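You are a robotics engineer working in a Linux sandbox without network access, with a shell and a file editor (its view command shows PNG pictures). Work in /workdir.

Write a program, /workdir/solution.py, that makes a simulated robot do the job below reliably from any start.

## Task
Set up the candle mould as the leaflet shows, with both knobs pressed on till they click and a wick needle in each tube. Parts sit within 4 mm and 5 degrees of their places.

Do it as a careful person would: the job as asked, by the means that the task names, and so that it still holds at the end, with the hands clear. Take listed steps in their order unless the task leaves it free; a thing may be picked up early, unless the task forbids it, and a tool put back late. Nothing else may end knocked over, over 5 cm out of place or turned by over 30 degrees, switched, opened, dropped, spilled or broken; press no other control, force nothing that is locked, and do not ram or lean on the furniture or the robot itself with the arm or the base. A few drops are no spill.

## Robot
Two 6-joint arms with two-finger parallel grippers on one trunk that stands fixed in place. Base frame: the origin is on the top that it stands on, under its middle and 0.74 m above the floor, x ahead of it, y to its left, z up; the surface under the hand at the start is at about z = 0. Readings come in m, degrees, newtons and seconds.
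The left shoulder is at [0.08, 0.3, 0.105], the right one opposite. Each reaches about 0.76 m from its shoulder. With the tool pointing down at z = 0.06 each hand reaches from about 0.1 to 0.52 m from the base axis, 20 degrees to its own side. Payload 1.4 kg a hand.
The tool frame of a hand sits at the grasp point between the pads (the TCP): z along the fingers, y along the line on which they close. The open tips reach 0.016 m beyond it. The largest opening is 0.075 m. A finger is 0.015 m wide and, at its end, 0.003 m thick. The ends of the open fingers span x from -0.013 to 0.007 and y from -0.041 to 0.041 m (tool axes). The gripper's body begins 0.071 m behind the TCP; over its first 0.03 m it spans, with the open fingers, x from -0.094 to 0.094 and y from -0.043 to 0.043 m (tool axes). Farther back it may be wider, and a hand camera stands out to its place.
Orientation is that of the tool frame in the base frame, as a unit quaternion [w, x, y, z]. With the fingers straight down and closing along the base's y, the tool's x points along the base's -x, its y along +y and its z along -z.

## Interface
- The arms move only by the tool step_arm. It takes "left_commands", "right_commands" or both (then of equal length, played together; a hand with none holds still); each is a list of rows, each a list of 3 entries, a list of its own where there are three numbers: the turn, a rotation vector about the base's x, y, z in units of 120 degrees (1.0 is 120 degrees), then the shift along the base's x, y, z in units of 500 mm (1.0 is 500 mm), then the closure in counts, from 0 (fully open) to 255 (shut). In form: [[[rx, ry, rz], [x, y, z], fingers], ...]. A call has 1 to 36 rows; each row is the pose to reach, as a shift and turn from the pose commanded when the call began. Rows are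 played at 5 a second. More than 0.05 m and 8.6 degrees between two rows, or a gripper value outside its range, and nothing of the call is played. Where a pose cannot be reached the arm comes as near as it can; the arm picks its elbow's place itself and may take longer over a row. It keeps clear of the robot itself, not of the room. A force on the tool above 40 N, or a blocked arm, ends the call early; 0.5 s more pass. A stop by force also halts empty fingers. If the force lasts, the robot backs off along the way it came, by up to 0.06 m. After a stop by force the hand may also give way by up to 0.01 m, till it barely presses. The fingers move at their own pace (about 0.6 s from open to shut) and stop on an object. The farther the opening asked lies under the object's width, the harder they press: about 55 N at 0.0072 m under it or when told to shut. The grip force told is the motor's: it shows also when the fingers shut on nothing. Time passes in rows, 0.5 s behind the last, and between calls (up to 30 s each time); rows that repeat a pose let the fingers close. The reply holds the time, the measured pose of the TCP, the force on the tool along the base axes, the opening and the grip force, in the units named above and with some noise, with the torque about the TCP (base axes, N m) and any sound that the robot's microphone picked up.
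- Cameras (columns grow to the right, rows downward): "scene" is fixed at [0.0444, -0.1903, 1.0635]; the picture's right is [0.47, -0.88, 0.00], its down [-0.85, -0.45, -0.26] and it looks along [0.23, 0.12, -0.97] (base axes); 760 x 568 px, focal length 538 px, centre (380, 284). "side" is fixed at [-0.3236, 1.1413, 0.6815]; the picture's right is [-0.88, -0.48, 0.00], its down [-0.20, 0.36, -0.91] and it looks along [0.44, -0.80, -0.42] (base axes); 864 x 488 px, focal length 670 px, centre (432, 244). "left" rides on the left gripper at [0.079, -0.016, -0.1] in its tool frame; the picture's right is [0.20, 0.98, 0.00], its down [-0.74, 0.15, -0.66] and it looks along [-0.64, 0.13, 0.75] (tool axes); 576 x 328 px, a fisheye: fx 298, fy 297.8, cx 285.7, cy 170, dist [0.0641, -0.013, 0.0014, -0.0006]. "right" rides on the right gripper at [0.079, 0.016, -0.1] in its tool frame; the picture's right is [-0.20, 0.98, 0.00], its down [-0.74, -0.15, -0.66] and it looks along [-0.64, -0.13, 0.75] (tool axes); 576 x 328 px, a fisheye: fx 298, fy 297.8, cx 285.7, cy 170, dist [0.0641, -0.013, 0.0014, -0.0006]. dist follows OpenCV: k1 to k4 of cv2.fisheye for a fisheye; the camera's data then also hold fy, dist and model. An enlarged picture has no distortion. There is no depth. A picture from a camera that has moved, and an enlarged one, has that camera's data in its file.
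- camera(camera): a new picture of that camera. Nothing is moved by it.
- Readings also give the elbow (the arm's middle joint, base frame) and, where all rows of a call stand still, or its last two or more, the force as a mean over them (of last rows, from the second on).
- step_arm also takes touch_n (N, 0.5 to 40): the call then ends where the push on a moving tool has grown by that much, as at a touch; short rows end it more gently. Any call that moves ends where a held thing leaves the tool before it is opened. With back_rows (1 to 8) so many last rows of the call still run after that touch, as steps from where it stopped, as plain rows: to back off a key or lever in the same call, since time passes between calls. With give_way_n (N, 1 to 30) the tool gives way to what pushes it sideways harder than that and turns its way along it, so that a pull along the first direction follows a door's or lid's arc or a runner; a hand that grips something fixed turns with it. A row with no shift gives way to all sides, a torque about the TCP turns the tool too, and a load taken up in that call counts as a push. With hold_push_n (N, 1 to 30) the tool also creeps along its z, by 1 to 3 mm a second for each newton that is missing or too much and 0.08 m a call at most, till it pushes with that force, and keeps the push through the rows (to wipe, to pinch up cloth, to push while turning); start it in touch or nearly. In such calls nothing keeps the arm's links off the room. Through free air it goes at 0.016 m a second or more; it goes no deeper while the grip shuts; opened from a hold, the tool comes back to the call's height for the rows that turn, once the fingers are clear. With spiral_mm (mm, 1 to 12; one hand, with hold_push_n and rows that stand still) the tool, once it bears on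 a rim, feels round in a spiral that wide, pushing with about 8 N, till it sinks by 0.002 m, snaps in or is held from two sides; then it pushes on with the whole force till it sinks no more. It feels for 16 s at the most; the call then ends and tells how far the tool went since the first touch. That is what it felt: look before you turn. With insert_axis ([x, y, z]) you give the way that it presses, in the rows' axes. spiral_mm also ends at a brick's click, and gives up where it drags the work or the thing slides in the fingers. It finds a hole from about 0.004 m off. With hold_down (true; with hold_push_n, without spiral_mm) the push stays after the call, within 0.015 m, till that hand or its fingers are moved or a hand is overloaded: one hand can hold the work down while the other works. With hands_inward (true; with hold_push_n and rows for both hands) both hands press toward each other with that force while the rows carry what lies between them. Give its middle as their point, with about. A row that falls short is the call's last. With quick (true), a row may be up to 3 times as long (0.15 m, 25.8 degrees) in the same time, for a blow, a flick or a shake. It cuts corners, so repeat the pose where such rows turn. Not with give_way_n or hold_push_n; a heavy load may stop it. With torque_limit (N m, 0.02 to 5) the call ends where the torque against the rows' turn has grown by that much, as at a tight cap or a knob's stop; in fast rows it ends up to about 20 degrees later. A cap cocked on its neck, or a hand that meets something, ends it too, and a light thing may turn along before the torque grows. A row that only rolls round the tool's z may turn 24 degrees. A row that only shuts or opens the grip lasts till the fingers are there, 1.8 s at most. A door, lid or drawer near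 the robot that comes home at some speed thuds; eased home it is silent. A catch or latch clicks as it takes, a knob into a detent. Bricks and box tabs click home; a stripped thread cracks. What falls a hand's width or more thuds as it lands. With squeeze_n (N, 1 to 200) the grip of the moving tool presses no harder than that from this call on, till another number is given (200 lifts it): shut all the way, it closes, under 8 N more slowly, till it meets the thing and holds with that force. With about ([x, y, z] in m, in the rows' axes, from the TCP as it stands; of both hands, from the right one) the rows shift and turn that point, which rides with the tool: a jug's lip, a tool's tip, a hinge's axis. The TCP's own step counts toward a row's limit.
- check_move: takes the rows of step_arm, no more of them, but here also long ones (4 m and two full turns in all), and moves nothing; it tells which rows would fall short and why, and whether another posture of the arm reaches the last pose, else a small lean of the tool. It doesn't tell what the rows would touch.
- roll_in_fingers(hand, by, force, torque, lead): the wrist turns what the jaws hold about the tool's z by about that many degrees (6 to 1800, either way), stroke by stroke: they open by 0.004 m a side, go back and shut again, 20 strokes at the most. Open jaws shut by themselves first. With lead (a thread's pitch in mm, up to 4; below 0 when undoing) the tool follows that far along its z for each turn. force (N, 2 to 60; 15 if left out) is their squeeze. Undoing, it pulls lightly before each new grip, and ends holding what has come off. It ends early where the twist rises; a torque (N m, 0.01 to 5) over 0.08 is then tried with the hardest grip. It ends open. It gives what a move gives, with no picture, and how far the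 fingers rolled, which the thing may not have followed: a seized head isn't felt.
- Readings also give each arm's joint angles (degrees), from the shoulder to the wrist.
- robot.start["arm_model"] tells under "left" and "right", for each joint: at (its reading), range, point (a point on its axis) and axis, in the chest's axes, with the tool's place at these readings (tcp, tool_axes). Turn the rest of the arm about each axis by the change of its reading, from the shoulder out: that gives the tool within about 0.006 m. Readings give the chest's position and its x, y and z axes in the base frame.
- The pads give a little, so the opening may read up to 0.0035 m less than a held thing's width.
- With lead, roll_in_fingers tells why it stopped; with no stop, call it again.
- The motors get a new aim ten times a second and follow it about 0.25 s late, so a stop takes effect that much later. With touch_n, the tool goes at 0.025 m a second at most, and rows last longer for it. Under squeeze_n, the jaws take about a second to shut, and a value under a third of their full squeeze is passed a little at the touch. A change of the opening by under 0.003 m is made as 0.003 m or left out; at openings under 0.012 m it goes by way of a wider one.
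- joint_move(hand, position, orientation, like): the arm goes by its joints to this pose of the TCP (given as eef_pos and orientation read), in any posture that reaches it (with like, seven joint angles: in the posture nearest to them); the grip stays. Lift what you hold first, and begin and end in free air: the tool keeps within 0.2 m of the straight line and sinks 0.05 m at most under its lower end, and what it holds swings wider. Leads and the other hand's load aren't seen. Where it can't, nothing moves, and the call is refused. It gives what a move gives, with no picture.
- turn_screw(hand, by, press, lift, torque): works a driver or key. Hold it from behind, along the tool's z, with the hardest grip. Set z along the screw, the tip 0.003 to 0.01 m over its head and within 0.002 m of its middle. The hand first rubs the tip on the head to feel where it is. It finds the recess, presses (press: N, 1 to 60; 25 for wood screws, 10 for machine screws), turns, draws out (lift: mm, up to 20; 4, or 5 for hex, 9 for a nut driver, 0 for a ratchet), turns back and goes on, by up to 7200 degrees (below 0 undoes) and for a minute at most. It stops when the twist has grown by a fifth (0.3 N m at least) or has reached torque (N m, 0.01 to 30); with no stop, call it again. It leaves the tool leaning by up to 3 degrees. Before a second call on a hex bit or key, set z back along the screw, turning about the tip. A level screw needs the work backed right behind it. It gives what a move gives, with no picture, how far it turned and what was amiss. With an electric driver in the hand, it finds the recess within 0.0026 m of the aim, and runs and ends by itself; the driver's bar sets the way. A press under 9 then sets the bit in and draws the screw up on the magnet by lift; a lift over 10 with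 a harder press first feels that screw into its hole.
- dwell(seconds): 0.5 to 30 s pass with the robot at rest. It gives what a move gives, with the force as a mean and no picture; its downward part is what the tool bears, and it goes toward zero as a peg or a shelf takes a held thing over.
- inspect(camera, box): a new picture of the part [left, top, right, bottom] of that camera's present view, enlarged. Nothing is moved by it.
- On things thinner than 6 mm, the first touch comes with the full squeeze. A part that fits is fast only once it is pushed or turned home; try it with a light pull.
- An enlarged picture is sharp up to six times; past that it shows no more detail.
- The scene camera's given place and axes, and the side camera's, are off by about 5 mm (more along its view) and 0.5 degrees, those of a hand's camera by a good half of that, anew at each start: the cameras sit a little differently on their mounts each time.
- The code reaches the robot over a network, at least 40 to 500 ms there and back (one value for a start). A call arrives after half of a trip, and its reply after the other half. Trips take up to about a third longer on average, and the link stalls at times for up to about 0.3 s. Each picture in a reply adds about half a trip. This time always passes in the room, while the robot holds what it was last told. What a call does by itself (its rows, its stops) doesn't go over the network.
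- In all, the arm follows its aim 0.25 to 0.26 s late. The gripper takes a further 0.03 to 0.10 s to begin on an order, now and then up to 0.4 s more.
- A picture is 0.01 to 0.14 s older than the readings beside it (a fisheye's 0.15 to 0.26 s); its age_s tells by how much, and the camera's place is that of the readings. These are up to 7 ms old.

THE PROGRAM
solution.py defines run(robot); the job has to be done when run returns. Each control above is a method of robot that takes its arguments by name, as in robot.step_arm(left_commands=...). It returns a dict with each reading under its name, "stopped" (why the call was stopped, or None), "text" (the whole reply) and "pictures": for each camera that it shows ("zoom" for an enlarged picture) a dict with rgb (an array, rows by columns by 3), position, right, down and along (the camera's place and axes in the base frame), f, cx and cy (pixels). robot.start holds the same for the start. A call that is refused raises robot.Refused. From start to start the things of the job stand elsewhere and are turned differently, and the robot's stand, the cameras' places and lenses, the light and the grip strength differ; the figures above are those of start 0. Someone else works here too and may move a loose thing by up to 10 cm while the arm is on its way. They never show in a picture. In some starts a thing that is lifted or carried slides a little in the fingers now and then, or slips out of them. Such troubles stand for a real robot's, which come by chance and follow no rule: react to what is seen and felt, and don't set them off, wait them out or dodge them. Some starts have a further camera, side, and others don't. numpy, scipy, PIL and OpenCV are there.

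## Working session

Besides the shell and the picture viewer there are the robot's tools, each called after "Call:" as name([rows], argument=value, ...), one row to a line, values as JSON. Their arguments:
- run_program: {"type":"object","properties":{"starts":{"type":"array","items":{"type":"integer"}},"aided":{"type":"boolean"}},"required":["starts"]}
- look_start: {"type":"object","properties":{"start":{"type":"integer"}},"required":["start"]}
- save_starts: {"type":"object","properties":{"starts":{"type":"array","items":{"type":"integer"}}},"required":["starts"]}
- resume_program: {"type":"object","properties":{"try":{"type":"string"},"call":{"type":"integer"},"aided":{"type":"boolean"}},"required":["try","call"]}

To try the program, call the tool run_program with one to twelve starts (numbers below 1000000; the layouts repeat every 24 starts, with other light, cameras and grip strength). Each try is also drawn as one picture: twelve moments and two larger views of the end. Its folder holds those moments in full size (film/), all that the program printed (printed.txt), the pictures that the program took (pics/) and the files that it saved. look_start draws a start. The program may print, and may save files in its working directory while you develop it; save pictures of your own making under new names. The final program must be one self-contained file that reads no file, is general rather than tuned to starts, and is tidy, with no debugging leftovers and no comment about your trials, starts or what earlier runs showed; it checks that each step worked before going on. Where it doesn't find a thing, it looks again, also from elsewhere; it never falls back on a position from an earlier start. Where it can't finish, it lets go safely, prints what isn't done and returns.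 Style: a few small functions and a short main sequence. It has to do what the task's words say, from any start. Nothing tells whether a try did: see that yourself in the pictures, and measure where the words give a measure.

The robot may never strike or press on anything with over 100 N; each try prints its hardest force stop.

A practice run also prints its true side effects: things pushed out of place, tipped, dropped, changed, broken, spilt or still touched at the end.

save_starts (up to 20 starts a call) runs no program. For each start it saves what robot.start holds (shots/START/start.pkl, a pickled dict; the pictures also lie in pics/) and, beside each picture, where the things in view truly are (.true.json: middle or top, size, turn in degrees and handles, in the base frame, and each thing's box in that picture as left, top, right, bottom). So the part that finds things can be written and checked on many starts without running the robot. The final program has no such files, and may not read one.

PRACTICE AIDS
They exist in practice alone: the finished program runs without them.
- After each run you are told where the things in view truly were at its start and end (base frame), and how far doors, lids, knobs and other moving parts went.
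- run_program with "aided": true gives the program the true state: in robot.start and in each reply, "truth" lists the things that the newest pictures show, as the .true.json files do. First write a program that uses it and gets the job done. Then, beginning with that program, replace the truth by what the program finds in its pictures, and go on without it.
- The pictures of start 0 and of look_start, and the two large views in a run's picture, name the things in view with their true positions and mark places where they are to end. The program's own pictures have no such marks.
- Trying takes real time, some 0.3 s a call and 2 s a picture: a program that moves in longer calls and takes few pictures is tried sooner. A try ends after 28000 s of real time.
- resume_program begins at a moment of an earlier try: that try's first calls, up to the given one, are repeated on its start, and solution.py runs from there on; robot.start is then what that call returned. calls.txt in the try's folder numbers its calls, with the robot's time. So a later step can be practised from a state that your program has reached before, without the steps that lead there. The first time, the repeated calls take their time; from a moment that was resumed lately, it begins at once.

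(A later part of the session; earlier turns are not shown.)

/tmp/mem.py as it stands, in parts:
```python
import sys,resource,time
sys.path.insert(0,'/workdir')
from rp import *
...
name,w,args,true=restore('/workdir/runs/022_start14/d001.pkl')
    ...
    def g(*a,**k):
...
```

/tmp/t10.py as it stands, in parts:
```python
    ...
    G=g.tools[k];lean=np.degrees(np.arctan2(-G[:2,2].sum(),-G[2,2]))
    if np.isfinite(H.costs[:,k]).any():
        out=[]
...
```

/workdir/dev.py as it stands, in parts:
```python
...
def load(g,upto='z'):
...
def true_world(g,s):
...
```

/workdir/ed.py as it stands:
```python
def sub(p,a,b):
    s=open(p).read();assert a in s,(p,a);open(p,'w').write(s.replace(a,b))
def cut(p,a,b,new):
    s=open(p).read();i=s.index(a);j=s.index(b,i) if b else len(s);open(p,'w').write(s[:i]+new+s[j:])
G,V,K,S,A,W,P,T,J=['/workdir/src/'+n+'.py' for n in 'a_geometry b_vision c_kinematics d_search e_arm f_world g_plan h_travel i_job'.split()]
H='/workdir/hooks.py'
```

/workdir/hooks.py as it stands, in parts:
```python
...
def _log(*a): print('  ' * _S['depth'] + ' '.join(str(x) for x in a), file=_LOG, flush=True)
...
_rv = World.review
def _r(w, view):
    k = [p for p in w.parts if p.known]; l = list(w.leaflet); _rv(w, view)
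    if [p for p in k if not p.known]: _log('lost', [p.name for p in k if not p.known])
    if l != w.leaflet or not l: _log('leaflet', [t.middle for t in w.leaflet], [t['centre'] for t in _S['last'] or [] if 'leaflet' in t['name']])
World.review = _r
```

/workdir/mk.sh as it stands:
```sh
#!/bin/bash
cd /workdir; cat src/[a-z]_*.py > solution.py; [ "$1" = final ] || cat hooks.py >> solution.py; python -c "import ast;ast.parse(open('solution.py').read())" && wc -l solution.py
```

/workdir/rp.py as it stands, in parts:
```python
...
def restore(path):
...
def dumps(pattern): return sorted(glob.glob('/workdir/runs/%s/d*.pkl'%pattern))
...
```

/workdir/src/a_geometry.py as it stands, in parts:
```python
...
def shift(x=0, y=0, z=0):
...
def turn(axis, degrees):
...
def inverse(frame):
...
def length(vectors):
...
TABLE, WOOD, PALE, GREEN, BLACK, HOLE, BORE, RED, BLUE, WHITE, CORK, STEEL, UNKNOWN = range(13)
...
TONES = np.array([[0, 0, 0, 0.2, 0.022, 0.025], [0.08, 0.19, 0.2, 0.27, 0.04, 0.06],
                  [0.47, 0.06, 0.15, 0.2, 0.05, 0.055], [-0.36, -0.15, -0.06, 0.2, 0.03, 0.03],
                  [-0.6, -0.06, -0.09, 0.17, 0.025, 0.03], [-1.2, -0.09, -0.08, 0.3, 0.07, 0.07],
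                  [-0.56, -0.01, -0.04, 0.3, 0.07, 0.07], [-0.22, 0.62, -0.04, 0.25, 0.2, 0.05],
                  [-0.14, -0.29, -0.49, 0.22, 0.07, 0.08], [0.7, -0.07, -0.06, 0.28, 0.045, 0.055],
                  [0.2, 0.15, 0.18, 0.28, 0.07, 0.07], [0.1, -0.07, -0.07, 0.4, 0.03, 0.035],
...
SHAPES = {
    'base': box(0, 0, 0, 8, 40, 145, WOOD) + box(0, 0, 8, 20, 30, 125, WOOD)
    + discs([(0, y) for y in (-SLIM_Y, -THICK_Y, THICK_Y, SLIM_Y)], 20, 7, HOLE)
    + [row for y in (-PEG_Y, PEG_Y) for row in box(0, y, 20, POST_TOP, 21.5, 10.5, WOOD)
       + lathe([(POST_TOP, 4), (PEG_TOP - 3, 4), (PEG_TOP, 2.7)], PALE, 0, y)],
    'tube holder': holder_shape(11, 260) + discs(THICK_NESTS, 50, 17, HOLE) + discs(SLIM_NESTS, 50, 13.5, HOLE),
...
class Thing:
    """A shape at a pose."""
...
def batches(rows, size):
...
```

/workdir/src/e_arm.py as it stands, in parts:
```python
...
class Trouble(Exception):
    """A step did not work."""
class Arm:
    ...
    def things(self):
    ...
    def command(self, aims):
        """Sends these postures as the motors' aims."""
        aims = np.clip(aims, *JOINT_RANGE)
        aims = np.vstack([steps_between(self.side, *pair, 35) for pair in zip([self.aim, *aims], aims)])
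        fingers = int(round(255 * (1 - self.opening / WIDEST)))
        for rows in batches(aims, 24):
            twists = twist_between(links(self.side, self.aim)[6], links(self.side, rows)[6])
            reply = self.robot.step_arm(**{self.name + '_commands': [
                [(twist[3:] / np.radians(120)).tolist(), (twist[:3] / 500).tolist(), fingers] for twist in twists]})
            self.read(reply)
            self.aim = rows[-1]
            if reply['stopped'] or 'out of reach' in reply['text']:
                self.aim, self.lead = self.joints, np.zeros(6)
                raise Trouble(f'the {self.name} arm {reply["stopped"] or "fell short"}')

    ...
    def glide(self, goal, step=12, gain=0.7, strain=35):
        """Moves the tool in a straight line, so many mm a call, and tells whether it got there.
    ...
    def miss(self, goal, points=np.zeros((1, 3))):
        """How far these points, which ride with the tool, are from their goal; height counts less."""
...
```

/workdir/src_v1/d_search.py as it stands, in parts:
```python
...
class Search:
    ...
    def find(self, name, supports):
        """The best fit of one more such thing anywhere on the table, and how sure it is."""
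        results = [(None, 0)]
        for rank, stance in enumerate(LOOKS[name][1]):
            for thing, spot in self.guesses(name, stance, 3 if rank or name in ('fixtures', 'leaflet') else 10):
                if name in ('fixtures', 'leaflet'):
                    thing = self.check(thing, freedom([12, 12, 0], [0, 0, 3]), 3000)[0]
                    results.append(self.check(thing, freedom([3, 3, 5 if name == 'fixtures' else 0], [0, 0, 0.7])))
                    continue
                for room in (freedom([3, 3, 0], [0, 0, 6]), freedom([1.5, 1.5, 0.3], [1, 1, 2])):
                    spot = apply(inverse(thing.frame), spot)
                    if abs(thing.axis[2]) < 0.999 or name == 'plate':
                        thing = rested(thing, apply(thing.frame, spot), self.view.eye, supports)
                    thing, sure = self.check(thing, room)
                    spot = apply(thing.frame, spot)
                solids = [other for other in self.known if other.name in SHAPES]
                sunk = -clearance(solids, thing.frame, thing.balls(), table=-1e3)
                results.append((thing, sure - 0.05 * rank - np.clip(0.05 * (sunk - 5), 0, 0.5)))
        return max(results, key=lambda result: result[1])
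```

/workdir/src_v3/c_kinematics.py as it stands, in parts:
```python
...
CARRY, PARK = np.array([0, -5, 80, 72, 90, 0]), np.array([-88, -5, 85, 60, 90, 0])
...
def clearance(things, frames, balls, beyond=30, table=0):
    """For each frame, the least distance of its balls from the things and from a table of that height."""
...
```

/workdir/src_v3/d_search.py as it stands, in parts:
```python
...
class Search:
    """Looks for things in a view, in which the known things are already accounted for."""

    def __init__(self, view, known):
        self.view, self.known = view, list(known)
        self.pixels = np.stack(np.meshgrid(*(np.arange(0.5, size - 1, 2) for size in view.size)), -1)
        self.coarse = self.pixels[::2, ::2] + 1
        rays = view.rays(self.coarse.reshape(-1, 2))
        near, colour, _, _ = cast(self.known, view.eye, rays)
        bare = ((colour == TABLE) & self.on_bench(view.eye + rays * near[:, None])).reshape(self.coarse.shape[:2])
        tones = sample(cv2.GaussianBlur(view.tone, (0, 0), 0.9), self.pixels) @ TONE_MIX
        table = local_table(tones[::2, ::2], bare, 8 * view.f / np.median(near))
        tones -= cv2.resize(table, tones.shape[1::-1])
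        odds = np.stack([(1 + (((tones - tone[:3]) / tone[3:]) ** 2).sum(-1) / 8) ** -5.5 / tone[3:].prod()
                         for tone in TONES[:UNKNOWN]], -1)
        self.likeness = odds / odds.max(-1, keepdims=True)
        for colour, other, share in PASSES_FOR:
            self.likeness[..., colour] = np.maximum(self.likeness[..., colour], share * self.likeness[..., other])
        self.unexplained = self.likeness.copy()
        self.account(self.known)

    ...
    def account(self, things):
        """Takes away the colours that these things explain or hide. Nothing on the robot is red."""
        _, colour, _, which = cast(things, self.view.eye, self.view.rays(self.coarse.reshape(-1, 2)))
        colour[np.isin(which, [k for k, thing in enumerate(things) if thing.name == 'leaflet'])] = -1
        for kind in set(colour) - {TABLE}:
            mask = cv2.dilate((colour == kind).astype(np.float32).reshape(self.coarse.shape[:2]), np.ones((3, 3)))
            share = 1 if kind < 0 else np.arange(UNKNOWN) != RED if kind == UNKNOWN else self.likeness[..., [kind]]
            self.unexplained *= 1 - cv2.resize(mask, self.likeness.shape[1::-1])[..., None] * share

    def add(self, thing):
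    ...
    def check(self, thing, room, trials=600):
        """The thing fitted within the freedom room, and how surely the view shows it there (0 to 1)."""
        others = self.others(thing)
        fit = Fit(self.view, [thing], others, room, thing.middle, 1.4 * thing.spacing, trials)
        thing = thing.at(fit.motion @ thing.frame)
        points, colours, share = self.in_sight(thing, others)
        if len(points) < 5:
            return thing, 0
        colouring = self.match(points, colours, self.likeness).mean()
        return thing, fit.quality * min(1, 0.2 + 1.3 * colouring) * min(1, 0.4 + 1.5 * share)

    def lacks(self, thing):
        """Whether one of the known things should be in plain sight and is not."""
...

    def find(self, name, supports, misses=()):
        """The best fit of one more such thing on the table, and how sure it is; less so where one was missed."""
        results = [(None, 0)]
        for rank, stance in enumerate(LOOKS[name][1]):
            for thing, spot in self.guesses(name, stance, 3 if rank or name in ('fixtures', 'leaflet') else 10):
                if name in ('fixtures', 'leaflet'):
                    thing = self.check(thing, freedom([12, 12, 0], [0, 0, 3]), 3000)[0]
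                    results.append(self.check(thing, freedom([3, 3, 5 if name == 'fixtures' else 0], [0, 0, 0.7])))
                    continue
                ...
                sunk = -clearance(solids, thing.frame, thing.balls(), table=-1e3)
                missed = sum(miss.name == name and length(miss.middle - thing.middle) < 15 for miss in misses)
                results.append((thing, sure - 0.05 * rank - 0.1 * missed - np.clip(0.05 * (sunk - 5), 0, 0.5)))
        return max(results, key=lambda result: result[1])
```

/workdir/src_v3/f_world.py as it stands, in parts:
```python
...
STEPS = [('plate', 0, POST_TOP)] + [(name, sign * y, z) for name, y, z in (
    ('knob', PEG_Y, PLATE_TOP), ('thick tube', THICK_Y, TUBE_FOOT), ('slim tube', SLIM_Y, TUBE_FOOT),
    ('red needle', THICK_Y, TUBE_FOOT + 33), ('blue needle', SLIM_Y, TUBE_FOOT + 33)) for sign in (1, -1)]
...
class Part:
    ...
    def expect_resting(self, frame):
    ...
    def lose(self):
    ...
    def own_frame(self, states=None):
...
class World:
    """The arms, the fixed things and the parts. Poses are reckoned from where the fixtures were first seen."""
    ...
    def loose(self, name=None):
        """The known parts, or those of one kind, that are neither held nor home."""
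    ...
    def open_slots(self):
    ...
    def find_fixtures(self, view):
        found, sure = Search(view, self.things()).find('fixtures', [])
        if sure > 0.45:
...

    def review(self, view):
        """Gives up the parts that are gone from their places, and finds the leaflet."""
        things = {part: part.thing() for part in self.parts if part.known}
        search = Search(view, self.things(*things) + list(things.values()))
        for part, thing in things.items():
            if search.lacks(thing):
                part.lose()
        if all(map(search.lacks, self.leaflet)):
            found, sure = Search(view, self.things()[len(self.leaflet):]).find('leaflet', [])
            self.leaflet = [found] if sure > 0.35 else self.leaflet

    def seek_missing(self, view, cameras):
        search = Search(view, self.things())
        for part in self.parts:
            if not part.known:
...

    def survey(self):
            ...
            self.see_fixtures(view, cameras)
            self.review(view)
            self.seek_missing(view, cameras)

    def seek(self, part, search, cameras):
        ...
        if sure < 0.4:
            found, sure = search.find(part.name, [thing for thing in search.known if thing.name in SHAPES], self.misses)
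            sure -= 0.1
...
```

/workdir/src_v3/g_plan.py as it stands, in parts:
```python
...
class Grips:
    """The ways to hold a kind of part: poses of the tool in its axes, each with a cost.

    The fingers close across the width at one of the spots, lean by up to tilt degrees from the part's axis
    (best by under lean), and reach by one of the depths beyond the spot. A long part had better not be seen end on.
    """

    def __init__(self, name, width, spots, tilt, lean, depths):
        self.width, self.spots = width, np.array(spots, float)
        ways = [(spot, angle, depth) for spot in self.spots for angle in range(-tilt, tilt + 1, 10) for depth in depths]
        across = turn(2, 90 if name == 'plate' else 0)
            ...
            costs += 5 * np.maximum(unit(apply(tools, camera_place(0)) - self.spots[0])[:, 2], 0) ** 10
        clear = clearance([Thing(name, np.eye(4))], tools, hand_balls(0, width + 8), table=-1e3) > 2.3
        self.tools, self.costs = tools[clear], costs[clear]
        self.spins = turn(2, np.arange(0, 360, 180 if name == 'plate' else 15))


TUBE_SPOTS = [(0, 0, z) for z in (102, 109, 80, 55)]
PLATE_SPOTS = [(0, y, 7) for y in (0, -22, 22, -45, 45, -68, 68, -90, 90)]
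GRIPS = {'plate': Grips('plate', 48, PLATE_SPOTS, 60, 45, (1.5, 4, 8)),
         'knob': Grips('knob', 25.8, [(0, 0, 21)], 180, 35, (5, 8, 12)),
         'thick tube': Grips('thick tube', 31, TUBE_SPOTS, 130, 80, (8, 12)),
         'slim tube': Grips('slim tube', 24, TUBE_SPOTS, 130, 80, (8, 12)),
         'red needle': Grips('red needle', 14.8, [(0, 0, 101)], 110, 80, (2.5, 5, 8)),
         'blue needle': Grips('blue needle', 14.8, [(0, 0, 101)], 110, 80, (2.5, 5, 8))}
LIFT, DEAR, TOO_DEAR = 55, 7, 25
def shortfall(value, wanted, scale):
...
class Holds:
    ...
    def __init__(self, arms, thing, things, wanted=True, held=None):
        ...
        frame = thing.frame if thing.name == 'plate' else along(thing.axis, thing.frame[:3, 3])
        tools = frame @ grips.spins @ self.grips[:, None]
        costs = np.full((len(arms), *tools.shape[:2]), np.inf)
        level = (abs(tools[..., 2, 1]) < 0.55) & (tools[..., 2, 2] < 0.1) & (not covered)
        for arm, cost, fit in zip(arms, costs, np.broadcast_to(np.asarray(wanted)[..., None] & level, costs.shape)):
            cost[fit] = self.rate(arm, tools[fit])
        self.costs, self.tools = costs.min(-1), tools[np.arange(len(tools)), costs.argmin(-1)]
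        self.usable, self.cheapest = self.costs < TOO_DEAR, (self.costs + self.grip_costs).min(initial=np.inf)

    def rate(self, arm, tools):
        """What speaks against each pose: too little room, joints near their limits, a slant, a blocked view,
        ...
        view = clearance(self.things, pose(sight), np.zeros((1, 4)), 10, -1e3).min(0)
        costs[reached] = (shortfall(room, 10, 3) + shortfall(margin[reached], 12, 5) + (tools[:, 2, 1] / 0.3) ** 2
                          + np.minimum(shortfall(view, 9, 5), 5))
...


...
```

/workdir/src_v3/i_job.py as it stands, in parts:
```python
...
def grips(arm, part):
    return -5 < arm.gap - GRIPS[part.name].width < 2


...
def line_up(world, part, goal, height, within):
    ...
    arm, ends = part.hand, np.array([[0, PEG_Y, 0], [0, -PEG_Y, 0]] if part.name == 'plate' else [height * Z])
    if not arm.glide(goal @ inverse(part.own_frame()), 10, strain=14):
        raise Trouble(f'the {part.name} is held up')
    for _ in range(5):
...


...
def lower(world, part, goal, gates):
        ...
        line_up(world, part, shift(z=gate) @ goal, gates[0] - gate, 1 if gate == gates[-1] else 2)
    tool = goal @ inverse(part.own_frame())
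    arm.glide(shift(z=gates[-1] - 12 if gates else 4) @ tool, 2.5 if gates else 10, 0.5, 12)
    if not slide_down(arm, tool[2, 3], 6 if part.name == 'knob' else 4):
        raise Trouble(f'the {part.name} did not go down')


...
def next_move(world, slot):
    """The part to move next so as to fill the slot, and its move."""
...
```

```bash
cd /workdir && cat > /tmp/e4.py <<'E'
import sys;sys.path.insert(0,'/workdir')
from ed import *
sub(S,"""            share = 1 if kind < 0 else np.arange(UNKNOWN) != RED if kind == UNKNOWN else self.likeness[..., [kind]]
            self.unexplained *= 1 - cv2.resize(mask, self.likeness.shape[1::-1])[..., None] * share
""","""            mask = cv2.resize(mask, self.likeness.shape[1::-1])
            on = mask > 0
            share = 1 if kind < 0 else np.arange(UNKNOWN) != RED if kind == UNKNOWN else self.likeness[on, kind, None]
            self.unexplained[on] *= 1 - mask[on, None] * share
""")
sub(S,"""        odds = np.stack([(1 + (((tones - tone[:3]) / tone[3:]) ** 2).sum(-1) / 8) ** -5.5 / tone[3:].prod()
                         for tone in TONES[:UNKNOWN]], -1)
        self.likeness = odds / odds.max(-1, keepdims=True)
""","""        self.likeness = np.stack([(1 + (((tones - tone[:3]) / tone[3:]) ** 2).sum(-1) / 8) ** -5.5 / tone[3:].prod()
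                                  for tone in TONES[:UNKNOWN]], -1)
        self.likeness /= self.likeness.max(-1, keepdims=True)
""")
sub(P,"""            cost[fit] = self.rate(arm, tools[fit])
""","""            cost[fit] = [value for batch in batches(tools[fit], 300) for value in self.rate(arm, batch)]
""")
sub(W,"""        search = Search(view, self.things(*things) + list(things.values()))
        for part, thing in things.items():
            if search.lacks(thing):
                part.lose()
        if all(map(search.lacks, self.leaflet)):
            found, sure = Search(view, self.things()[len(self.leaflet):]).find('leaflet', [])
            self.leaflet = [found] if sure > 0.35 else self.leaflet
""","""        search = Search(view, self.things(*things) + list(things.values()))
        for part, thing in things.items():
            if not (part.slot and 'tube' in part.name) and search.lacks(thing):
                part.lose()
        return all(map(search.lacks, self.leaflet))

    def find_leaflet(self, view):
        found, sure = Search(view, self.things()[len(self.leaflet):]).find('leaflet', [])
        self.leaflet = [found] if sure > 0.35 else self.leaflet
""")
sub(W,'''"""Gives up the parts that are gone from their places, and finds the leaflet."""''','''"""Gives up the parts that are gone from their places, and tells whether the leaflet has to be sought.

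        A tube in the rack is mostly hidden; it is vouched for by its needle.
        """''')
sub(W,"""            self.review(view)
""","""            if self.review(view):
                self.find_leaflet(view)
""")
# misses count for nests too
sub(S,"""    def __init__(self, view, known):
        self.view, self.known = view, list(known)
""","""    def __init__(self, view, known, misses=()):
        self.view, self.known, self.misses = view, list(known), misses
""")
sub(S,'''    def find(self, name, supports, misses=()):
        """The best fit of one more such thing on the table, and how sure it is; less so where one was missed."""
        results = [(None, 0)]
''','''    def find(self, name):
        """The best fit of one more such thing on the table, and how sure it is."""
        results, supports = [(None, 0)], [thing for thing in self.known if thing.name in SHAPES]
''')
sub(S,"""                missed = sum(miss.name == name and length(miss.middle - thing.middle) < 15 for miss in misses)
                results.append((thing, sure - 0.05 * rank - 0.1 * missed - np.clip(0.05 * (sunk - 5), 0, 0.5)))
""","""                results.append((thing, sure - 0.05 * rank - np.clip(0.05 * (sunk - 5), 0, 0.5)))
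""")
sub(S,'''"""The thing fitted within the freedom room, and how surely the view shows it there (0 to 1)."""''','''"""The thing fitted within the freedom room, and how surely it is there; less so where one was missed."""''')
sub(S,"""        return thing, fit.quality * min(1, 0.2 + 1.3 * colouring) * min(1, 0.4 + 1.5 * share)
""","""        missed = sum(miss.name == thing.name and length(miss.middle - thing.middle) < 15 for miss in self.misses)
        return thing, fit.quality * min(1, 0.2 + 1.3 * colouring) * min(1, 0.4 + 1.5 * share) - 0.1 * missed
""")
sub(W,"find('fixtures', [])","find('fixtures')");sub(W,"find('leaflet', [])","find('leaflet')")
sub(W,"search.find(part.name, [thing for thing in search.known if thing.name in SHAPES], self.misses)","search.find(part.name)")
sub(W,"""        search = Search(view, self.things())
        for part""","""        search = Search(view, self.things(), self.misses)
        for part""")
# shaft grips
sub(P,"""    The fingers close across the width at one of the spots, lean by up to tilt degrees from the part's axis
    (best by under lean), and reach by one of the depths beyond the spot. A long part had better not be seen end on.
    \"\"\"

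    def __init__(self, name, width, spots, tilt, lean, depths):
        self.width, self.spots = width, np.array(spots, float)
""","""    The fingers close across one of the spots, lean by up to tilt degrees from the part's axis (best by under lean),
    and reach by one of the depths beyond the spot. A long part had better not be seen end on.
    \"\"\"

    def __init__(self, name, width, spots, tilt, lean, depths):
        self.width, self.spots = width, np.array(spots, float)
        self.least_gap = 2 if 'needle' in name else width - 5
""")
sub(P,"""Grips('red needle', 14.8, [(0, 0, 101)], 110, 80, (2.5, 5, 8))""","""Grips('red needle', 14.8, NEEDLE_SPOTS, 130, 80, (2.5, 5, 8))""")
sub(P,"""Grips('blue needle', 14.8, [(0, 0, 101)], 110, 80, (2.5, 5, 8))""","""Grips('blue needle', 14.8, NEEDLE_SPOTS, 130, 80, (2.5, 5, 8))""")
sub(P,"PLATE_SPOTS =","NEEDLE_SPOTS = [(0, 0, z) for z in (101, 62, 50)]\nPLATE_SPOTS =")
sub(J,"return -5 < arm.gap - GRIPS[part.name].width < 2","return GRIPS[part.name].least_gap < arm.gap < GRIPS[part.name].width + 2")
sub(P,"self.spins = turn(2, np.arange(0, 360, 180 if name == 'plate' else 15))","self.spin = 180 if name == 'plate' else 15")
sub(P,"""        tools = frame @ grips.spins @ self.grips[:, None]
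""","""        spin = grips.spin if held is None or thing.name == 'plate' else 3
        tools = frame @ turn(2, np.arange(0, 360, spin)) @ self.grips[:, None]
""")
sub(P,"shortfall(margin[reached], 12, 5)","shortfall(margin[reached], 12, 4)")
sub(J,"""    if not arm.glide(goal @ inverse(part.own_frame()), 10, strain=14):
        raise""","""    tool = goal @ inverse(part.own_frame())
    if not arm.glide(tool, 10, strain=14) and arm.miss(tool) > 4:
        raise""")
sub(H,"k = [p for p in w.parts if p.known]; l = list(w.leaflet); _rv(w, view)","k = [p for p in w.parts if p.known]; r = _rv(w, view)")
cut(H,"    if l != w.leaflet or not l:","World.review = _r","    if r and w.leaflet: _log('leaflet gone')\n    return r\n")
E
python /tmp/e4.py && sed -i 's/^        spin = grips.spin if held is None or thing.name == .plate. else 3/        spin = 180 if thing.name == '"'plate'"' else 15 if held is None else 3/; /self.spin = 180/d' src/g_plan.py && OMP_NUM_THREADS=1 python /tmp/mem.py
cat > tp.py <<'E'
"""plans the whole job on the true layouts"""
from dev import *;load(globals())
START=pickle.load(open('/workdir/shots/0/start.pkl','rb'))
class R: start=START
def one(s):
    W=true_world(globals(),s);w=World(R);o=W[0].frame;out='%2d'%s;t0=time.time()
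    w.origin=o;w.fixtures=W[:4];w.slots=[Thing(k,o@shift(0,y,z)) for k,y,z in STEPS];w.leaflet=[t for t in W if t.name=='leaflet']
    for a in w.arms: a.joints=PARK*1.
    for t in W:
        p=next((p for p in w.parts if p.name==t.name and not p.known),None)
        if p: p.expect_resting(t.frame)
    for n in range(22):
        if not w.open_slots(): break
        sl=w.open_slots()[0]
        if not w.loose(sl.name): out+=' %s?'%sl.name[:2];next(p for p in w.parts if p.name==sl.name and not p.known).slot=sl;continue
        try: p,m=next_move(w,sl)
        except Trouble as e: out+=' !!'+str(e);break
        home=m.target in w.slots
        out+=' %s%s%.0f'%(p.name[:2],':' if home else '>',m.cost)+('%s%+.0f'%(m.arm.name[0],np.degrees(np.arctan2(-m.grip[:2,2].sum(),-m.grip[2,2]))) if m.cost>4 else '')+('S' if 'needle' in p.name and m.grip[2,3]<80 else '')
        p.expect_resting(m.target.frame);p.slot=m.target if home else None
    return out+' t%.0f'%(time.time()-t0)
if __name__=='__main__':
    from multiprocessing import Pool
    print({k:len(g.tools) for k,g in GRIPS.items()})
    for o in Pool(2).imap(one,[int(a) for a in sys.argv[1:]] or range(24)): print(o,flush=True)
E
export OMP_NUM_THREADS=1 OPENBLAS_NUM_THREADS=1; timeout 500 python tp.py
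```

```text
import 112.265625
__init__ 112 -> 140
__init__ 140 -> 200
slopes 203 -> 213
strength 203 -> 213
check 202 -> 213
match 213 -> 222
guesses 213 -> 223
222.94140625 23.247096061706543
viewpoints 222.94140625
plate 222.94140625
knob 222.94140625
thick tube 222.94140625
slim tube 222.94140625
red needle 222.94140625
blue needle 222.94140625
{'plate': 291, 'knob': 99, 'thick tube': 216, 'slim tube': 216, 'red needle': 136, 'blue needle': 156}
 0 pl:1 kn:0 kn:1 th:7l-60 th:11l-70 sl:0 sl:0 re:1 re:2 bl:1 bl:1 t46
 1 pl:2 kn:1 kn:2 th:1 th:2 sl:0 sl:0 re:2 re:5r-70 bl:1 bl:1 t50
 2 pl:1 kn:0 kn:1 th:4 th>6l+100 th:3 sl:0 sl:0 re:5r+80 re>4S re:2 bl:1 bl:1 t49
 3 pl:0 kn:0 kn:1 th:1 th:10l+80 sl:0 sl:0 re:1 re>5r-80S re:2 bl:1 bl:1 t47
 4 pl:1 kn:0 kn:1 th:1 th>5r+120 th:1 sl:0 sl:0 re:2 re:5l+90 bl:1 bl:1 t45
 5 pl:1 th>6l-90 kn:0 kn:2 th:1 th:2 sl:0 sl:0 re:2 re:4l-60 bl:1 bl:1 t59
 6 pl:2 kn:1 kn:0 th>5r+90 th:1 th>7r+130 th:4 sl:0 sl:1 re:1 re:3 bl:1 bl:1 t96
 7 pl:0 kn:1 kn:1 th:1 th:5l+80 sl:0 sl:0 re:2 re:3 bl:1 bl:1 t38
 8 pl:2 kn:0 kn:2 th:1 th>3 th:1 sl:1 sl:0 re:3 re>4S re:2 bl:1 bl:1 t57
 9 pl:2 kn:1 kn:0 th:4l+80 th:8l+90 sl:0 sl:0 re:2 re>5r-80S re:2 bl:1 bl:1 t44
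10 pl:2 kn:0 kn:1 th:1 th>5l-100 th:3 sl:1 sl:0 re:7r+80 !!there is no way to hold the red needle t51
11 pl:2 kn:0 kn:1 th:1 th>5l+110 th:1 sl:1 sl:0 re:3 re>5r-90S re:2 bl:1 bl:1 t44
12 pl:1 kn:0 kn:1 th:3 th>14l-100 th:1 sl:0 sl:0 re:3 re:5r+80 bl:1 bl:1 t45
13 pl:2 kn:1 kn:1 th:1 th:30l+80 sl:0 sl:0 re:2 re:6r+90 bl:1 bl:1 t40
14 pl:2 kn:0 kn:1 th:1 th:6l-70 sl:0 sl:0 re:1 re:3 bl:1 bl:1 t38
15 pl:3 kn:1 kn:1 th:1 th:2 sl:0 sl:0 re:2 re:5r-60 bl:1 bl:1 t41
16 re>4r+90S pl:2 kn:1 kn:1 th>3 th:1 th>6l+100 th:2 sl:0 sl:0 re:2 re:7r+60 bl:1 bl:1 t60
17 pl:2 kn:0 kn:1 th>4l-90 th:1 th:18l+80 sl:0 sl:0 re:2 re:2 bl:1 bl:1 t54
```

```bash
cd /workdir && sed -i 's/^    if np.isfinite(H.costs\[:,k\]).any():/    if (H.costs[:,k]<150).any():/' /tmp/t10.py && OMP_NUM_THREADS=1 python /tmp/t10.py | cut -c1-220 | head -20; python - <<'E'
import sys;sys.path.insert(0,'/workdir')
from rp import *
g=GRIPS['red needle']
print(sorted({(round(np.degrees(np.arctan2(-G[:2,2].sum(),-G[2,2]))),round(G[2,3]/12)*12) for G in g.tools}))
E
```

```text
[523.96 116.33  44.69] [-0.65  0.02 -0.76] [493.39 117.48   9.  ] [559.08 115.01  85.68]
(55, np.False_) [ 2.27  4.72  7.17  9.62 12.07 14.52 16.97 19.42 21.87 24.32 26.77 29.22]
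-120 [-12.69   0.    56.98] ["1 m13 room {'leaflet': 7} tab 32.4", "inf m-20 room {'base': -11, 'plate': -7, 'knob': -19} tab 7.7"] [inf inf]
-120 [-10.53   0.    58.23] ["3 m13 room {'leaflet': 5} tab 30.1", "inf m-20 room {'base': -11, 'plate': -9, 'knob': -19} tab 5.7"] [inf inf]
-120 [-7.93  0.   59.73] ["6 m13 room {'leaflet': 3} tab 27.3", "inf m-20 room {'base': -11, 'plate': -11, 'knob': -19} tab 3.3"] [inf inf]
-110 [-13.37   0.    59.26] ["0 m38 room {'leaflet': 10} tab 31.5", "inf m-20 room {'base': -9, 'plate': -21, 'knob': -20, 'slim tube': 2} tab 16.4"] [inf inf]
-110 [-11.02   0.    60.12] ["1 m38 room {'leaflet': 8} tab 29.4", "inf m-20 room {'base': -11, 'plate': -23, 'knob': -21, 'slim tube': 3} tab 14.4"] [inf inf]
-110 [-8.2   0.   61.14] ["3 m38 room {'leaflet': 5} tab 26.8", "inf m-20 room {'base': -13, 'plate': -25, 'knob': -21, 'slim tube': 3} tab 12.0"] [inf inf]
-100 [-13.64   0.    61.63] ["2 m53 room {'leaflet': 7, 'plate': 11} tab 28.4", "7 m19 room {'leaflet': 3, 'plate': 9, 'knob': 11} tab 28.4"] [inf inf]
-100 [-11.18   0.    62.06] ["4 m53 room {'leaflet': 5} tab 26.7", "11 m18 room {'leaflet': 1, 'plate': 10} tab 26.7"] [inf inf]
-100 [-8.23  0.   62.58] ["3 m55 room {'leaflet': 5, 'plate': 6} tab 26.5", "15 m18 room {'leaflet': -1, 'plate': 11} tab 24.6"] [inf inf]
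-90 [-13.5   0.   64. ] ["4 m54 room {'leaflet': 8, 'plate': 5, 'thick tube': 12} tab 25.8", "9 m39 room {'leaflet': 3, 'base': 5, 'plate': 2, 'knob': 7} tab 25.8"] [inf inf]
-90 [-11.   0.  64.] ["4 m54 room {'leaflet': 5, 'plate': 6} tab 24.4", "10 m39 room {'leaflet': 1, 'base': 6, 'plate': 3, 'knob': 9} tab 24.4"] [inf inf]
-90 [-8.  0. 64.] ["7 m54 room {'leaflet': 2, 'plate': 8} tab 22.7", "11 m21 room {'leaflet': 1, 'base': 3, 'plate': 0, 'knob': 5} tab 26.5"] [inf inf]
-80 [-12.95   0.    66.31] ["27 m36 room {'leaflet': 5, 'base': -2} tab -8.9", "30 m57 room {'leaflet': 1, 'base': -6} tab -8.9"] [inf inf]
-80 [-10.49   0.    65.88] ["30 m36 room {'leaflet': 3, 'base': 0} tab -9.7", "30 m58 room {'leaflet': 0, 'base': -4} tab -9.7"] [inf inf]
-80 [-7.53  0.   65.36] ["25 m54 room {'leaflet': 6, 'base': -5, 'plate': 1, 'slim tube': 11} tab 2.1", "25 m11 room {'leaflet': 5, 'base': -5, 'plate': 2} tab 1.7"] [inf inf]
-70 [-12.    0.   68.5] ["84 m44 room {'leaflet': 11, 'base': -16, 'plate': 8, 'slim tube': 11} tab -21.4", "84 m41 room {'leaflet': 6, 'base': -16, 'plate': 8} tab -21.4"] [21.25   inf]
-70 [-9.65  0.   67.64] ["89 m44 room {'leaflet': 8, 'base': -13, 'plate': 11} tab -22.2", "89 m42 room {'leaflet': 4, 'base': -14, 'plate': 10} tab -22.2"] [21.33   inf]
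-70 [-6.83  0.   66.62] ["95 m45 room {'leaflet': 5, 'base': -11} tab -23.2", "95 m42 room {'leaflet': 1, 'base': -11} tab -23.2"] [21.2  inf]
[(-130, 48), (-130, 60), (-120, 48), (-120, 60), (-110, 48), (-110, 60), (-100, 48), (-100, 60), (-90, 48), (-90, 60), (-80, 48), (-80, 60), (-80, 72), (-70, 60), (-70, 72), (-70, 108), (-60, 60), (-60, 72), (-60, 108), (-50, 60), (-50, 108), (-40, 60), (-40, 108), (-30, 108), (-20, 108), (-20, 120), (-10, 108), (-10, 120), (0, 108), (0, 120), (10, 108), (20, 108), (30, 108), (40, 108), (50, 108), (60, 108), (70, 48), (70, 96), (70, 108), (80, 48), (80, 96), (90, 48), (90, 60), (90, 96), (100, 48), (100, 60), (110, 48), (110, 60), (120, 36), (120, 48), (120, 60), (130, 36), (130, 48), (130, 60)]
```

```bash
cd /workdir && python - <<'E'
import sys;sys.path.insert(0,'/workdir')
from ed import *
sub(P,"""        clear = clearance([Thing(name""","""        if 'needle' in name:
            costs += 5 * (tools[:, 2, 3] < 80)
        clear = clearance([Thing(name""")
sub(P,'''A long part had better not be seen end on.
''','''A long part had better not be seen end on, nor a needle be
    held by its shaft.
''')
E
cat > /tmp/t10b.py <<'E'
import sys
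sys.path.insert(0,'/workdir')
from rp import *
name,w,args,true=restore(dumps('022_start10')[-1])
t=time.time();p,m=next_move(w,w.open_slots()[0]);print(p.name,m.cost,m.arm.name,m.grip,m.target.middle,time.time()-t)
print([(t.middle,t.axis) for t in true_world(globals(),10) if t.name=='red needle'])
E
OMP_NUM_THREADS=1 python /tmp/t10b.py; export OMP_NUM_THREADS=1 OPENBLAS_NUM_THREADS=1; timeout 500 python tp.py 18 19 20 21 22 23 2 3
```

```text
red needle 13.46119405672021 left [[ -0.34  -0.     0.94 -11.02]
 [  0.    -1.    -0.     0.  ]
 [  0.94  -0.     0.34  60.12]
 [  0.     0.     0.     1.  ]] [160.44 -15.39  10.87] 6.66524600982666
[(array([ 79., 146.,  11.]), array([0.89, 0.42, 0.17])), (array([531., 118.,  45.]), array([ 0.52, -0.39, -0.75]))]
{'plate': 291, 'knob': 99, 'thick tube': 216, 'slim tube': 216, 'red needle': 136, 'blue needle': 156}
18 pl:2 kn:0 kn:1 th:0 th:2 sl:0 sl:0 re:2 re:3 bl:1 bl:1 t53
19 pl:0 kn:1 kn:2 th:8l-60 th>6l-90 th:1 sl:1 sl:0 re:2 re:3 bl:1 bl:1 t58
20 pl:2 kn:1 kn:1 th:1 th:3 sl:0 sl:0 re:2 re:2 bl:1 bl:1 t43
21 pl:1 kn:0 kn:2 th:4l+80 th>4l+100 th:1 sl:1 sl:0 re:2 re:2 bl:1 bl:1 t54
22 pl:2 kn:0 kn:1 th:1 th>10l+120 th:1 sl:1 sl:0 re:2 re>9r+100S re:2 bl:1 bl:1 t50
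23 pl:2 kn:1 kn:1 th:3 th:5l+70 sl:1 sl:1 re:2 re>6r-70 re:2 bl:1 bl:1 t40
 2 pl:1 kn:0 kn:1 th:4 th>6l+100 th:3 sl:0 sl:0 re:5r+80 re>5r-70 re:1 bl:1 bl:1 t52
 3 pl:0 kn:0 kn:1 th:1 th:10l+80 sl:0 sl:0 re:1 re>4 re:1 bl:1 bl:1 t49
```

```bash
cd /workdir && python - <<'E'
import sys;sys.path.insert(0,'/workdir')
from ed import *
sub(A,"""            reply = self.robot.step_arm(**{self.name + '_commands': [
                [(twist[3:] / np.radians(120)).tolist(), (twist[:3] / 500).tolist(), fingers] for twist in twists]})
""","""            commands = [[(twist[3:] / np.radians(120)).tolist(), (twist[:3] / 500).tolist(), fingers] for twist in twists]
            try:
                reply = self.robot.step_arm(**{self.name + '_commands': commands})
            except self.robot.Refused as refusal:
                raise Trouble(f'a move of the {self.name} arm was refused: {refusal}') from None
""")
E
./mk.sh; rm -rf runs/022_start{0,1,3,4,6,7,8,9,13}
```

```text
1843 solution.py
```

Call:
run_program(starts=[0,3,9,1,4,6,10,13], aided=true)

```text
start 0: the program ran to its end; ended at 1034 s after 821 calls; force stops 0; side effects: none; picture: runs/023_start0/film.png
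truly, at the start (base frame, m): rack plate middle [0.247, -0.036, 0.013], turned -76.0 degrees; slim mould tube middle [0.308, 0.392, 0.067], turned -90.0 degrees; blue wick needle middle [0.346, -0.13, 0.062], turned -90.0 degrees; slim mould tube middle [0.308, 0.328, 0.067], turned -90.0 degrees; blue wick needle middle [0.346, -0.194, 0.062], turned -90.0 degrees; thick mould tube middle [0.392, 0.475, 0.015], turned -58.0 degrees; red wick needle middle [0.192, -0.257, 0.011], turned 68.0 degrees; thick mould tube middle [0.396, 0.104, 0.016], turned -176.0 degrees; red wick needle middle [0.252, -0.268, 0.011], turned -160.0 degrees; black knob middle [0.235, 0.196, 0.015], turned 159.0 degrees; black knob middle [0.113, 0.11, 0.015], turned -138.0 degrees; candle mould leaflet middle [0.562, 0.001, 0.133], turned -82.0 degrees
truly, at the end (base frame, m): rack plate middle [0.331, 0.1, 0.081], turned -90.0 degrees; slim mould tube middle [0.33, 0.03, 0.069], turned -171.0 degrees; blue wick needle middle [0.33, 0.168, 0.097], turned -130.0 degrees; slim mould tube middle [0.33, 0.169, 0.069], turned -167.0 degrees; blue wick needle middle [0.329, 0.031, 0.097], turned -69.0 degrees; thick mould tube middle [0.33, 0.076, 0.069], turned 108.0 degrees; red wick needle middle [0.33, 0.076, 0.097], turned 97.0 degrees; thick mould tube middle [0.33, 0.124, 0.069], turned 95.0 degrees; red wick needle middle [0.329, 0.124, 0.097], turned 144.0 degrees; black knob middle [0.33, -0.008, 0.102], turned -98.0 degrees; black knob middle [0.33, 0.208, 0.102], turned -96.0 degrees
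the left arm stopped in row 6 (left hand): the held thing left the tool; the commanded pose is now the measured one
the knob does not lie as planned
the thick tube does not lie as planned
The candle mould is set up.

start 3: the program ran to its end; ended at 1292 s after 799 calls; force stops 0; side effects: none; picture: runs/023_start3/film.png
truly, at the start (base frame, m): rack plate middle [0.228, 0.1, 0.018], turned -90.0 degrees; slim mould tube middle [0.308, 0.392, 0.067], turned -90.0 degrees; blue wick needle middle [0.346, -0.13, 0.062], turned -90.0 degrees; slim mould tube middle [0.308, 0.328, 0.067], turned -90.0 degrees; blue wick needle middle [0.346, -0.194, 0.062], turned -90.0 degrees; thick mould tube middle [0.335, 0.262, 0.016], turned 90.0 degrees; red wick needle middle [0.299, -0.059, 0.011], turned -110.0 degrees; thick mould tube middle [0.458, 0.2, 0.016], turned -175.0 degrees; red wick needle middle [0.52, -0.204, 0.011], turned -116.0 degrees; black knob middle [0.147, 0.164, 0.015], turned 153.0 degrees; black knob middle [0.463, -0.038, 0.015], turned 3.0 degrees; candle mould leaflet middle [0.633, 0.134, 0.133], turned -90.0 degrees
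truly, at the end (base frame, m): rack plate middle [0.33, 0.101, 0.081], turned -90.0 degrees; slim mould tube middle [0.33, 0.031, 0.069], turned 117.0 degrees; blue wick needle middle [0.33, 0.169, 0.097], turned 6.0 degrees; slim mould tube middle [0.33, 0.169, 0.069], turned -156.0 degrees; blue wick needle middle [0.33, 0.032, 0.097], turned -95.0 degrees; thick mould tube middle [0.33, 0.076, 0.069], turned 35.0 degrees; red wick needle middle [0.329, 0.124, 0.097], turned 178.0 degrees; thick mould tube middle [0.33, 0.124, 0.069], turned 146.0 degrees; red wick needle middle [0.33, 0.077, 0.097], turned 70.0 degrees; black knob middle [0.33, 0.208, 0.102], turned 83.0 degrees; black knob middle [0.33, -0.008, 0.102], turned -18.0 degrees
the left arm stopped in row 6 (left hand): the held thing left the tool; the commanded pose is now the measured one
the right arm stopped in row 1 (right hand): the held thing left the tool; the commanded pose is now the measured one
the red needle is not seen where it was put
The candle mould is set up.

start 9: the program ran to its end; ended at 1279 s after 827 calls; force stops 0; side effects: none; picture: runs/023_start9/film.png
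truly, at the start (base frame, m): rack plate middle [0.169, -0.006, 0.006], turned -116.0 degrees; slim mould tube middle [0.308, 0.192, 0.067], turned -90.0 degrees; blue wick needle middle [0.346, -0.33, 0.062], turned -90.0 degrees; slim mould tube middle [0.308, 0.128, 0.067], turned -90.0 degrees; blue wick needle middle [0.346, -0.394, 0.062], turned -90.0 degrees; thick mould tube middle [0.383, 0.067, 0.016], turned 101.0 degrees; red wick needle middle [0.413, -0.211, 0.015], turned 71.0 degrees; thick mould tube middle [0.47, 0.193, 0.015], turned 140.0 degrees; red wick needle middle [0.231, -0.363, 0.011], turned -100.0 degrees; black knob middle [0.522, -0.407, 0.015], turned 155.0 degrees; black knob middle [0.134, -0.172, 0.015], turned 5.0 degrees
truly, at the end (base frame, m): rack plate middle [0.33, -0.099, 0.081], turned -90.0 degrees; slim mould tube middle [0.33, -0.169, 0.069], turned -81.0 degrees; blue wick needle middle [0.33, -0.032, 0.097], turned -115.0 degrees; slim mould tube middle [0.33, -0.031, 0.069], turned -177.0 degrees; blue wick needle middle [0.33, -0.168, 0.097], turned -124.0 degrees; thick mould tube middle [0.33, -0.076, 0.069], turned 72.0 degrees; red wick needle middle [0.329, -0.076, 0.097], turned 105.0 degrees; thick mould tube middle [0.33, -0.124, 0.069], turned -148.0 degrees; red wick needle middle [0.33, -0.124, 0.097], turned 60.0 degrees; black knob middle [0.33, 0.008, 0.102], turned 173.0 degrees; black knob middle [0.33, -0.208, 0.102], turned -137.0 degrees
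the left arm stopped in row 1 (left hand): the held thing left the tool; the commanded pose is now the measured one
The candle mould is set up.

start 1: the program ran to its end; ended at 967 s after 775 calls; force stops 0; side effects: none; picture: runs/023_start1/film.png
truly, at the start (base frame, m): rack plate middle [0.149, -0.117, 0.006], turned 120.0 degrees; slim mould tube middle [0.308, 0.192, 0.067], turned -90.0 degrees; blue wick needle middle [0.346, -0.33, 0.062], turned -90.0 degrees; slim mould tube middle [0.308, 0.128, 0.067], turned -90.0 degrees; blue wick needle middle [0.346, -0.394, 0.062], turned -90.0 degrees; thick mould tube middle [0.216, 0.194, 0.016], turned -18.0 degrees; red wick needle middle [0.183, -0.427, 0.011], turned -107.0 degrees; thick mould tube middle [0.279, 0.075, 0.015], turned -98.0 degrees; red wick needle middle [0.291, -0.531, 0.011], turned 80.0 degrees; black knob middle [0.42, -0.089, 0.015], turned -10.0 degrees; black knob middle [0.382, -0.24, 0.015], turned -151.0 degrees; candle mould leaflet middle [0.588, -0.234, 0.133], turned -80.0 degrees
truly, at the end (base frame, m): rack plate middle [0.331, -0.1, 0.081], turned 90.0 degrees; slim mould tube middle [0.33, -0.169, 0.069], turned -114.0 degrees; blue wick needle middle [0.33, -0.032, 0.097], turned -45.0 degrees; slim mould tube middle [0.33, -0.031, 0.069], turned 180.0 degrees; blue wick needle middle [0.331, -0.169, 0.097], turned -104.0 degrees; thick mould tube middle [0.33, -0.124, 0.069], turned 94.0 degrees; red wick needle middle [0.33, -0.124, 0.097], turned 73.0 degrees; thick mould tube middle [0.33, -0.076, 0.069], turned 140.0 degrees; red wick needle middle [0.33, -0.076, 0.097], turned 101.0 degrees; black knob middle [0.33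, 0.008, 0.102], turned -41.0 degrees; black knob middle [0.33, -0.208, 0.102], turned -74.0 degrees
the red needle is not seen where it was put
The candle mould is set up.

start 4: the program ran to its end; ended at 1173 s after 756 calls; force stops 0; side effects: none; picture: runs/023_start4/film.png
truly, at the start (base frame, m): rack plate middle [0.405, 0.146, 0.012], turned -79.0 degrees; slim mould tube middle [0.308, 0.392, 0.067], turned -90.0 degrees; blue wick needle middle [0.346, -0.13, 0.062], turned -90.0 degrees; slim mould tube middle [0.308, 0.328, 0.067], turned -90.0 degrees; blue wick needle middle [0.346, -0.194, 0.062], turned -90.0 degrees; thick mould tube middle [0.228, 0.441, 0.016], turned -9.0 degrees; red wick needle middle [0.243, -0.272, 0.011], turned 164.0 degrees; thick mould tube middle [0.149, 0.181, 0.016], turned -155.0 degrees; red wick needle middle [0.152, 0.033, 0.011], turned -98.0 degrees; black knob middle [0.107, -0.03, 0.015], turned 136.0 degrees; black knob middle [0.214, -0.026, 0.015], turned 125.0 degrees; candle mould leaflet middle [0.61, 0.229, 0.133], turned -102.0 degrees
truly, at the end (base frame, m): rack plate middle [0.33, 0.1, 0.081], turned -90.0 degrees; slim mould tube middle [0.33, 0.031, 0.069], turned -163.0 degrees; blue wick needle middle [0.33, 0.169, 0.097], turned -138.0 degrees; slim mould tube middle [0.33, 0.169, 0.069], turned -158.0 degrees; blue wick needle middle [0.329, 0.031, 0.097], turned -88.0 degrees; thick mould tube middle [0.33, 0.124, 0.069], turned -25.0 degrees; red wick needle middle [0.33, 0.124, 0.097], turned 159.0 degrees; thick mould tube middle [0.33, 0.076, 0.069], turned 109.0 degrees; red wick needle middle [0.329, 0.076, 0.097], turned 45.0 degrees;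 black knob middle [0.33, -0.008, 0.102], turned -28.0 degrees; black knob middle [0.33, 0.208, 0.102], turned 167.0 degrees
The candle mould is set up.

start 6: the program ran to its end; ended at 1296 s after 854 calls; force stops 0; side effects: none; picture: runs/023_start6/film.png
truly, at the start (base frame, m): rack plate middle [0.129, -0.112, 0.006], turned 8.0 degrees; slim mould tube middle [0.308, 0.092, 0.067], turned -90.0 degrees; blue wick needle middle [0.346, -0.43, 0.062], turned -90.0 degrees; slim mould tube middle [0.308, 0.028, 0.067], turned -90.0 degrees; blue wick needle middle [0.346, -0.494, 0.062], turned -90.0 degrees; thick mould tube middle [0.522, 0.033, 0.016], turned 125.0 degrees; red wick needle middle [0.467, -0.264, 0.011], turned 41.0 degrees; thick mould tube middle [0.428, -0.128, 0.016], turned 73.0 degrees; red wick needle middle [0.178, -0.503, 0.011], turned -79.0 degrees; black knob middle [0.241, -0.3, 0.015], turned -112.0 degrees; black knob middle [0.254, -0.388, 0.015], turned -34.0 degrees; candle mould leaflet middle [0.639, -0.214, 0.133], turned -91.0 degrees
truly, at the end (base frame, m): rack plate middle [0.331, -0.2, 0.081], turned 90.0 degrees; slim mould tube middle [0.33, -0.269, 0.069], turned -97.0 degrees; blue wick needle middle [0.33, -0.269, 0.097], turned 19.0 degrees; slim mould tube middle [0.33, -0.131, 0.069], turned -100.0 degrees; blue wick needle middle [0.329, -0.131, 0.097], turned 64.0 degrees; thick mould tube middle [0.33, -0.224, 0.069], turned 26.0 degrees; red wick needle middle [0.33, -0.224, 0.097], turned 104.0 degrees; thick mould tube middle [0.33, -0.176, 0.069], turned 50.0 degrees; red wick needle middle [0.329, -0.176, 0.097], turned 72.0 degrees; black knob middle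 [0.33, -0.308, 0.102], turned -11.0 degrees; black knob middle [0.33, -0.092, 0.102], turned 98.0 degrees
The candle mould is set up.

start 10: the program ran to its end; ended at 1163 s after 826 calls; force stops 0; side effects: none; picture: runs/023_start10/film.png
truly, at the start (base frame, m): rack plate middle [0.262, 0.109, 0.015], turned -89.0 degrees; slim mould tube middle [0.308, 0.492, 0.067], turned -90.0 degrees; blue wick needle middle [0.346, -0.03, 0.062], turned -90.0 degrees; slim mould tube middle [0.308, 0.428, 0.067], turned -90.0 degrees; blue wick needle middle [0.346, -0.094, 0.062], turned -90.0 degrees; thick mould tube middle [0.243, 0.563, 0.016], turned 18.0 degrees; red wick needle middle [0.079, 0.146, 0.011], turned 115.0 degrees; thick mould tube middle [0.486, 0.207, 0.016], turned -176.0 degrees; red wick needle middle [0.531, 0.118, 0.045], turned 53.0 degrees; black knob middle [0.143, 0.075, 0.015], turned -148.0 degrees; black knob middle [0.332, -0.218, 0.015], turned -33.0 degrees; candle mould leaflet middle [0.622, 0.124, 0.133], turned -104.0 degrees
truly, at the end (base frame, m): rack plate middle [0.331, 0.2, 0.081], turned -90.0 degrees; slim mould tube middle [0.33, 0.131, 0.069], turned 179.0 degrees; blue wick needle middle [0.329, 0.268, 0.097], turned -22.0 degrees; slim mould tube middle [0.33, 0.269, 0.069], turned -149.0 degrees; blue wick needle middle [0.33, 0.131, 0.097], turned -66.0 degrees; thick mould tube middle [0.33, 0.176, 0.069], turned 129.0 degrees; red wick needle middle [0.33, 0.223, 0.097], turned 98.0 degrees; thick mould tube middle [0.33, 0.224, 0.069], turned 48.0 degrees; red wick needle middle [0.329, 0.177, 0.097], turned -29.0 degrees; black knob middle [0.33, 0.308, 0.102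], turned -33.0 degrees; black knob middle [0.33, 0.092, 0.102], turned -25.0 degrees
the red needle is not seen where it was put
The candle mould is set up.

start 13: the program ran to its end; ended at 1227 s after 868 calls; force stops 0; side effects: none; picture: runs/023_start13/film.png
truly, at the start (base frame, m): rack plate middle [0.415, 0.139, 0.006], turned 90.0 degrees; slim mould tube middle [0.258, 0.442, 0.067], turned -90.0 degrees; blue wick needle middle [0.296, -0.08, 0.062], turned -90.0 degrees; slim mould tube middle [0.258, 0.378, 0.067], turned -90.0 degrees; blue wick needle middle [0.296, -0.144, 0.062], turned -90.0 degrees; thick mould tube middle [0.223, 0.321, 0.015], turned 91.0 degrees; red wick needle middle [0.246, -0.237, 0.011], turned -119.0 degrees; thick mould tube middle [0.178, 0.453, 0.016], turned -165.0 degrees; red wick needle middle [0.496, -0.174, 0.011], turned 146.0 degrees; black knob middle [0.156, 0.007, 0.015], turned 74.0 degrees; black knob middle [0.157, -0.15, 0.015], turned -68.0 degrees; candle mould leaflet middle [0.577, 0.164, 0.133], turned -89.0 degrees
truly, at the end (base frame, m): rack plate middle [0.281, 0.149, 0.081], turned 90.0 degrees; slim mould tube middle [0.28, 0.081, 0.069], turned -151.0 degrees; blue wick needle middle [0.28, 0.218, 0.097], turned 18.0 degrees; slim mould tube middle [0.28, 0.219, 0.069], turned -132.0 degrees; blue wick needle middle [0.28, 0.08, 0.097], turned -28.0 degrees; thick mould tube middle [0.28, 0.126, 0.069], turned 101.0 degrees; red wick needle middle [0.28, 0.175, 0.097], turned 118.0 degrees; thick mould tube middle [0.28, 0.174, 0.069], turned 90.0 degrees; red wick needle middle [0.279, 0.125, 0.097], turned 141.0 degrees; black knob middle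 [0.28, 0.042, 0.102], turned 116.0 degrees; black knob middle [0.28, 0.258, 0.102], turned 15.0 degrees
the fingers did not get round the thick tube
the fingers did not get round the thick tube
the fingers did not get round the thick tube
the fingers did not get round the thick tube
the fingers did not get round the thick tube
The candle mould is set up.
```

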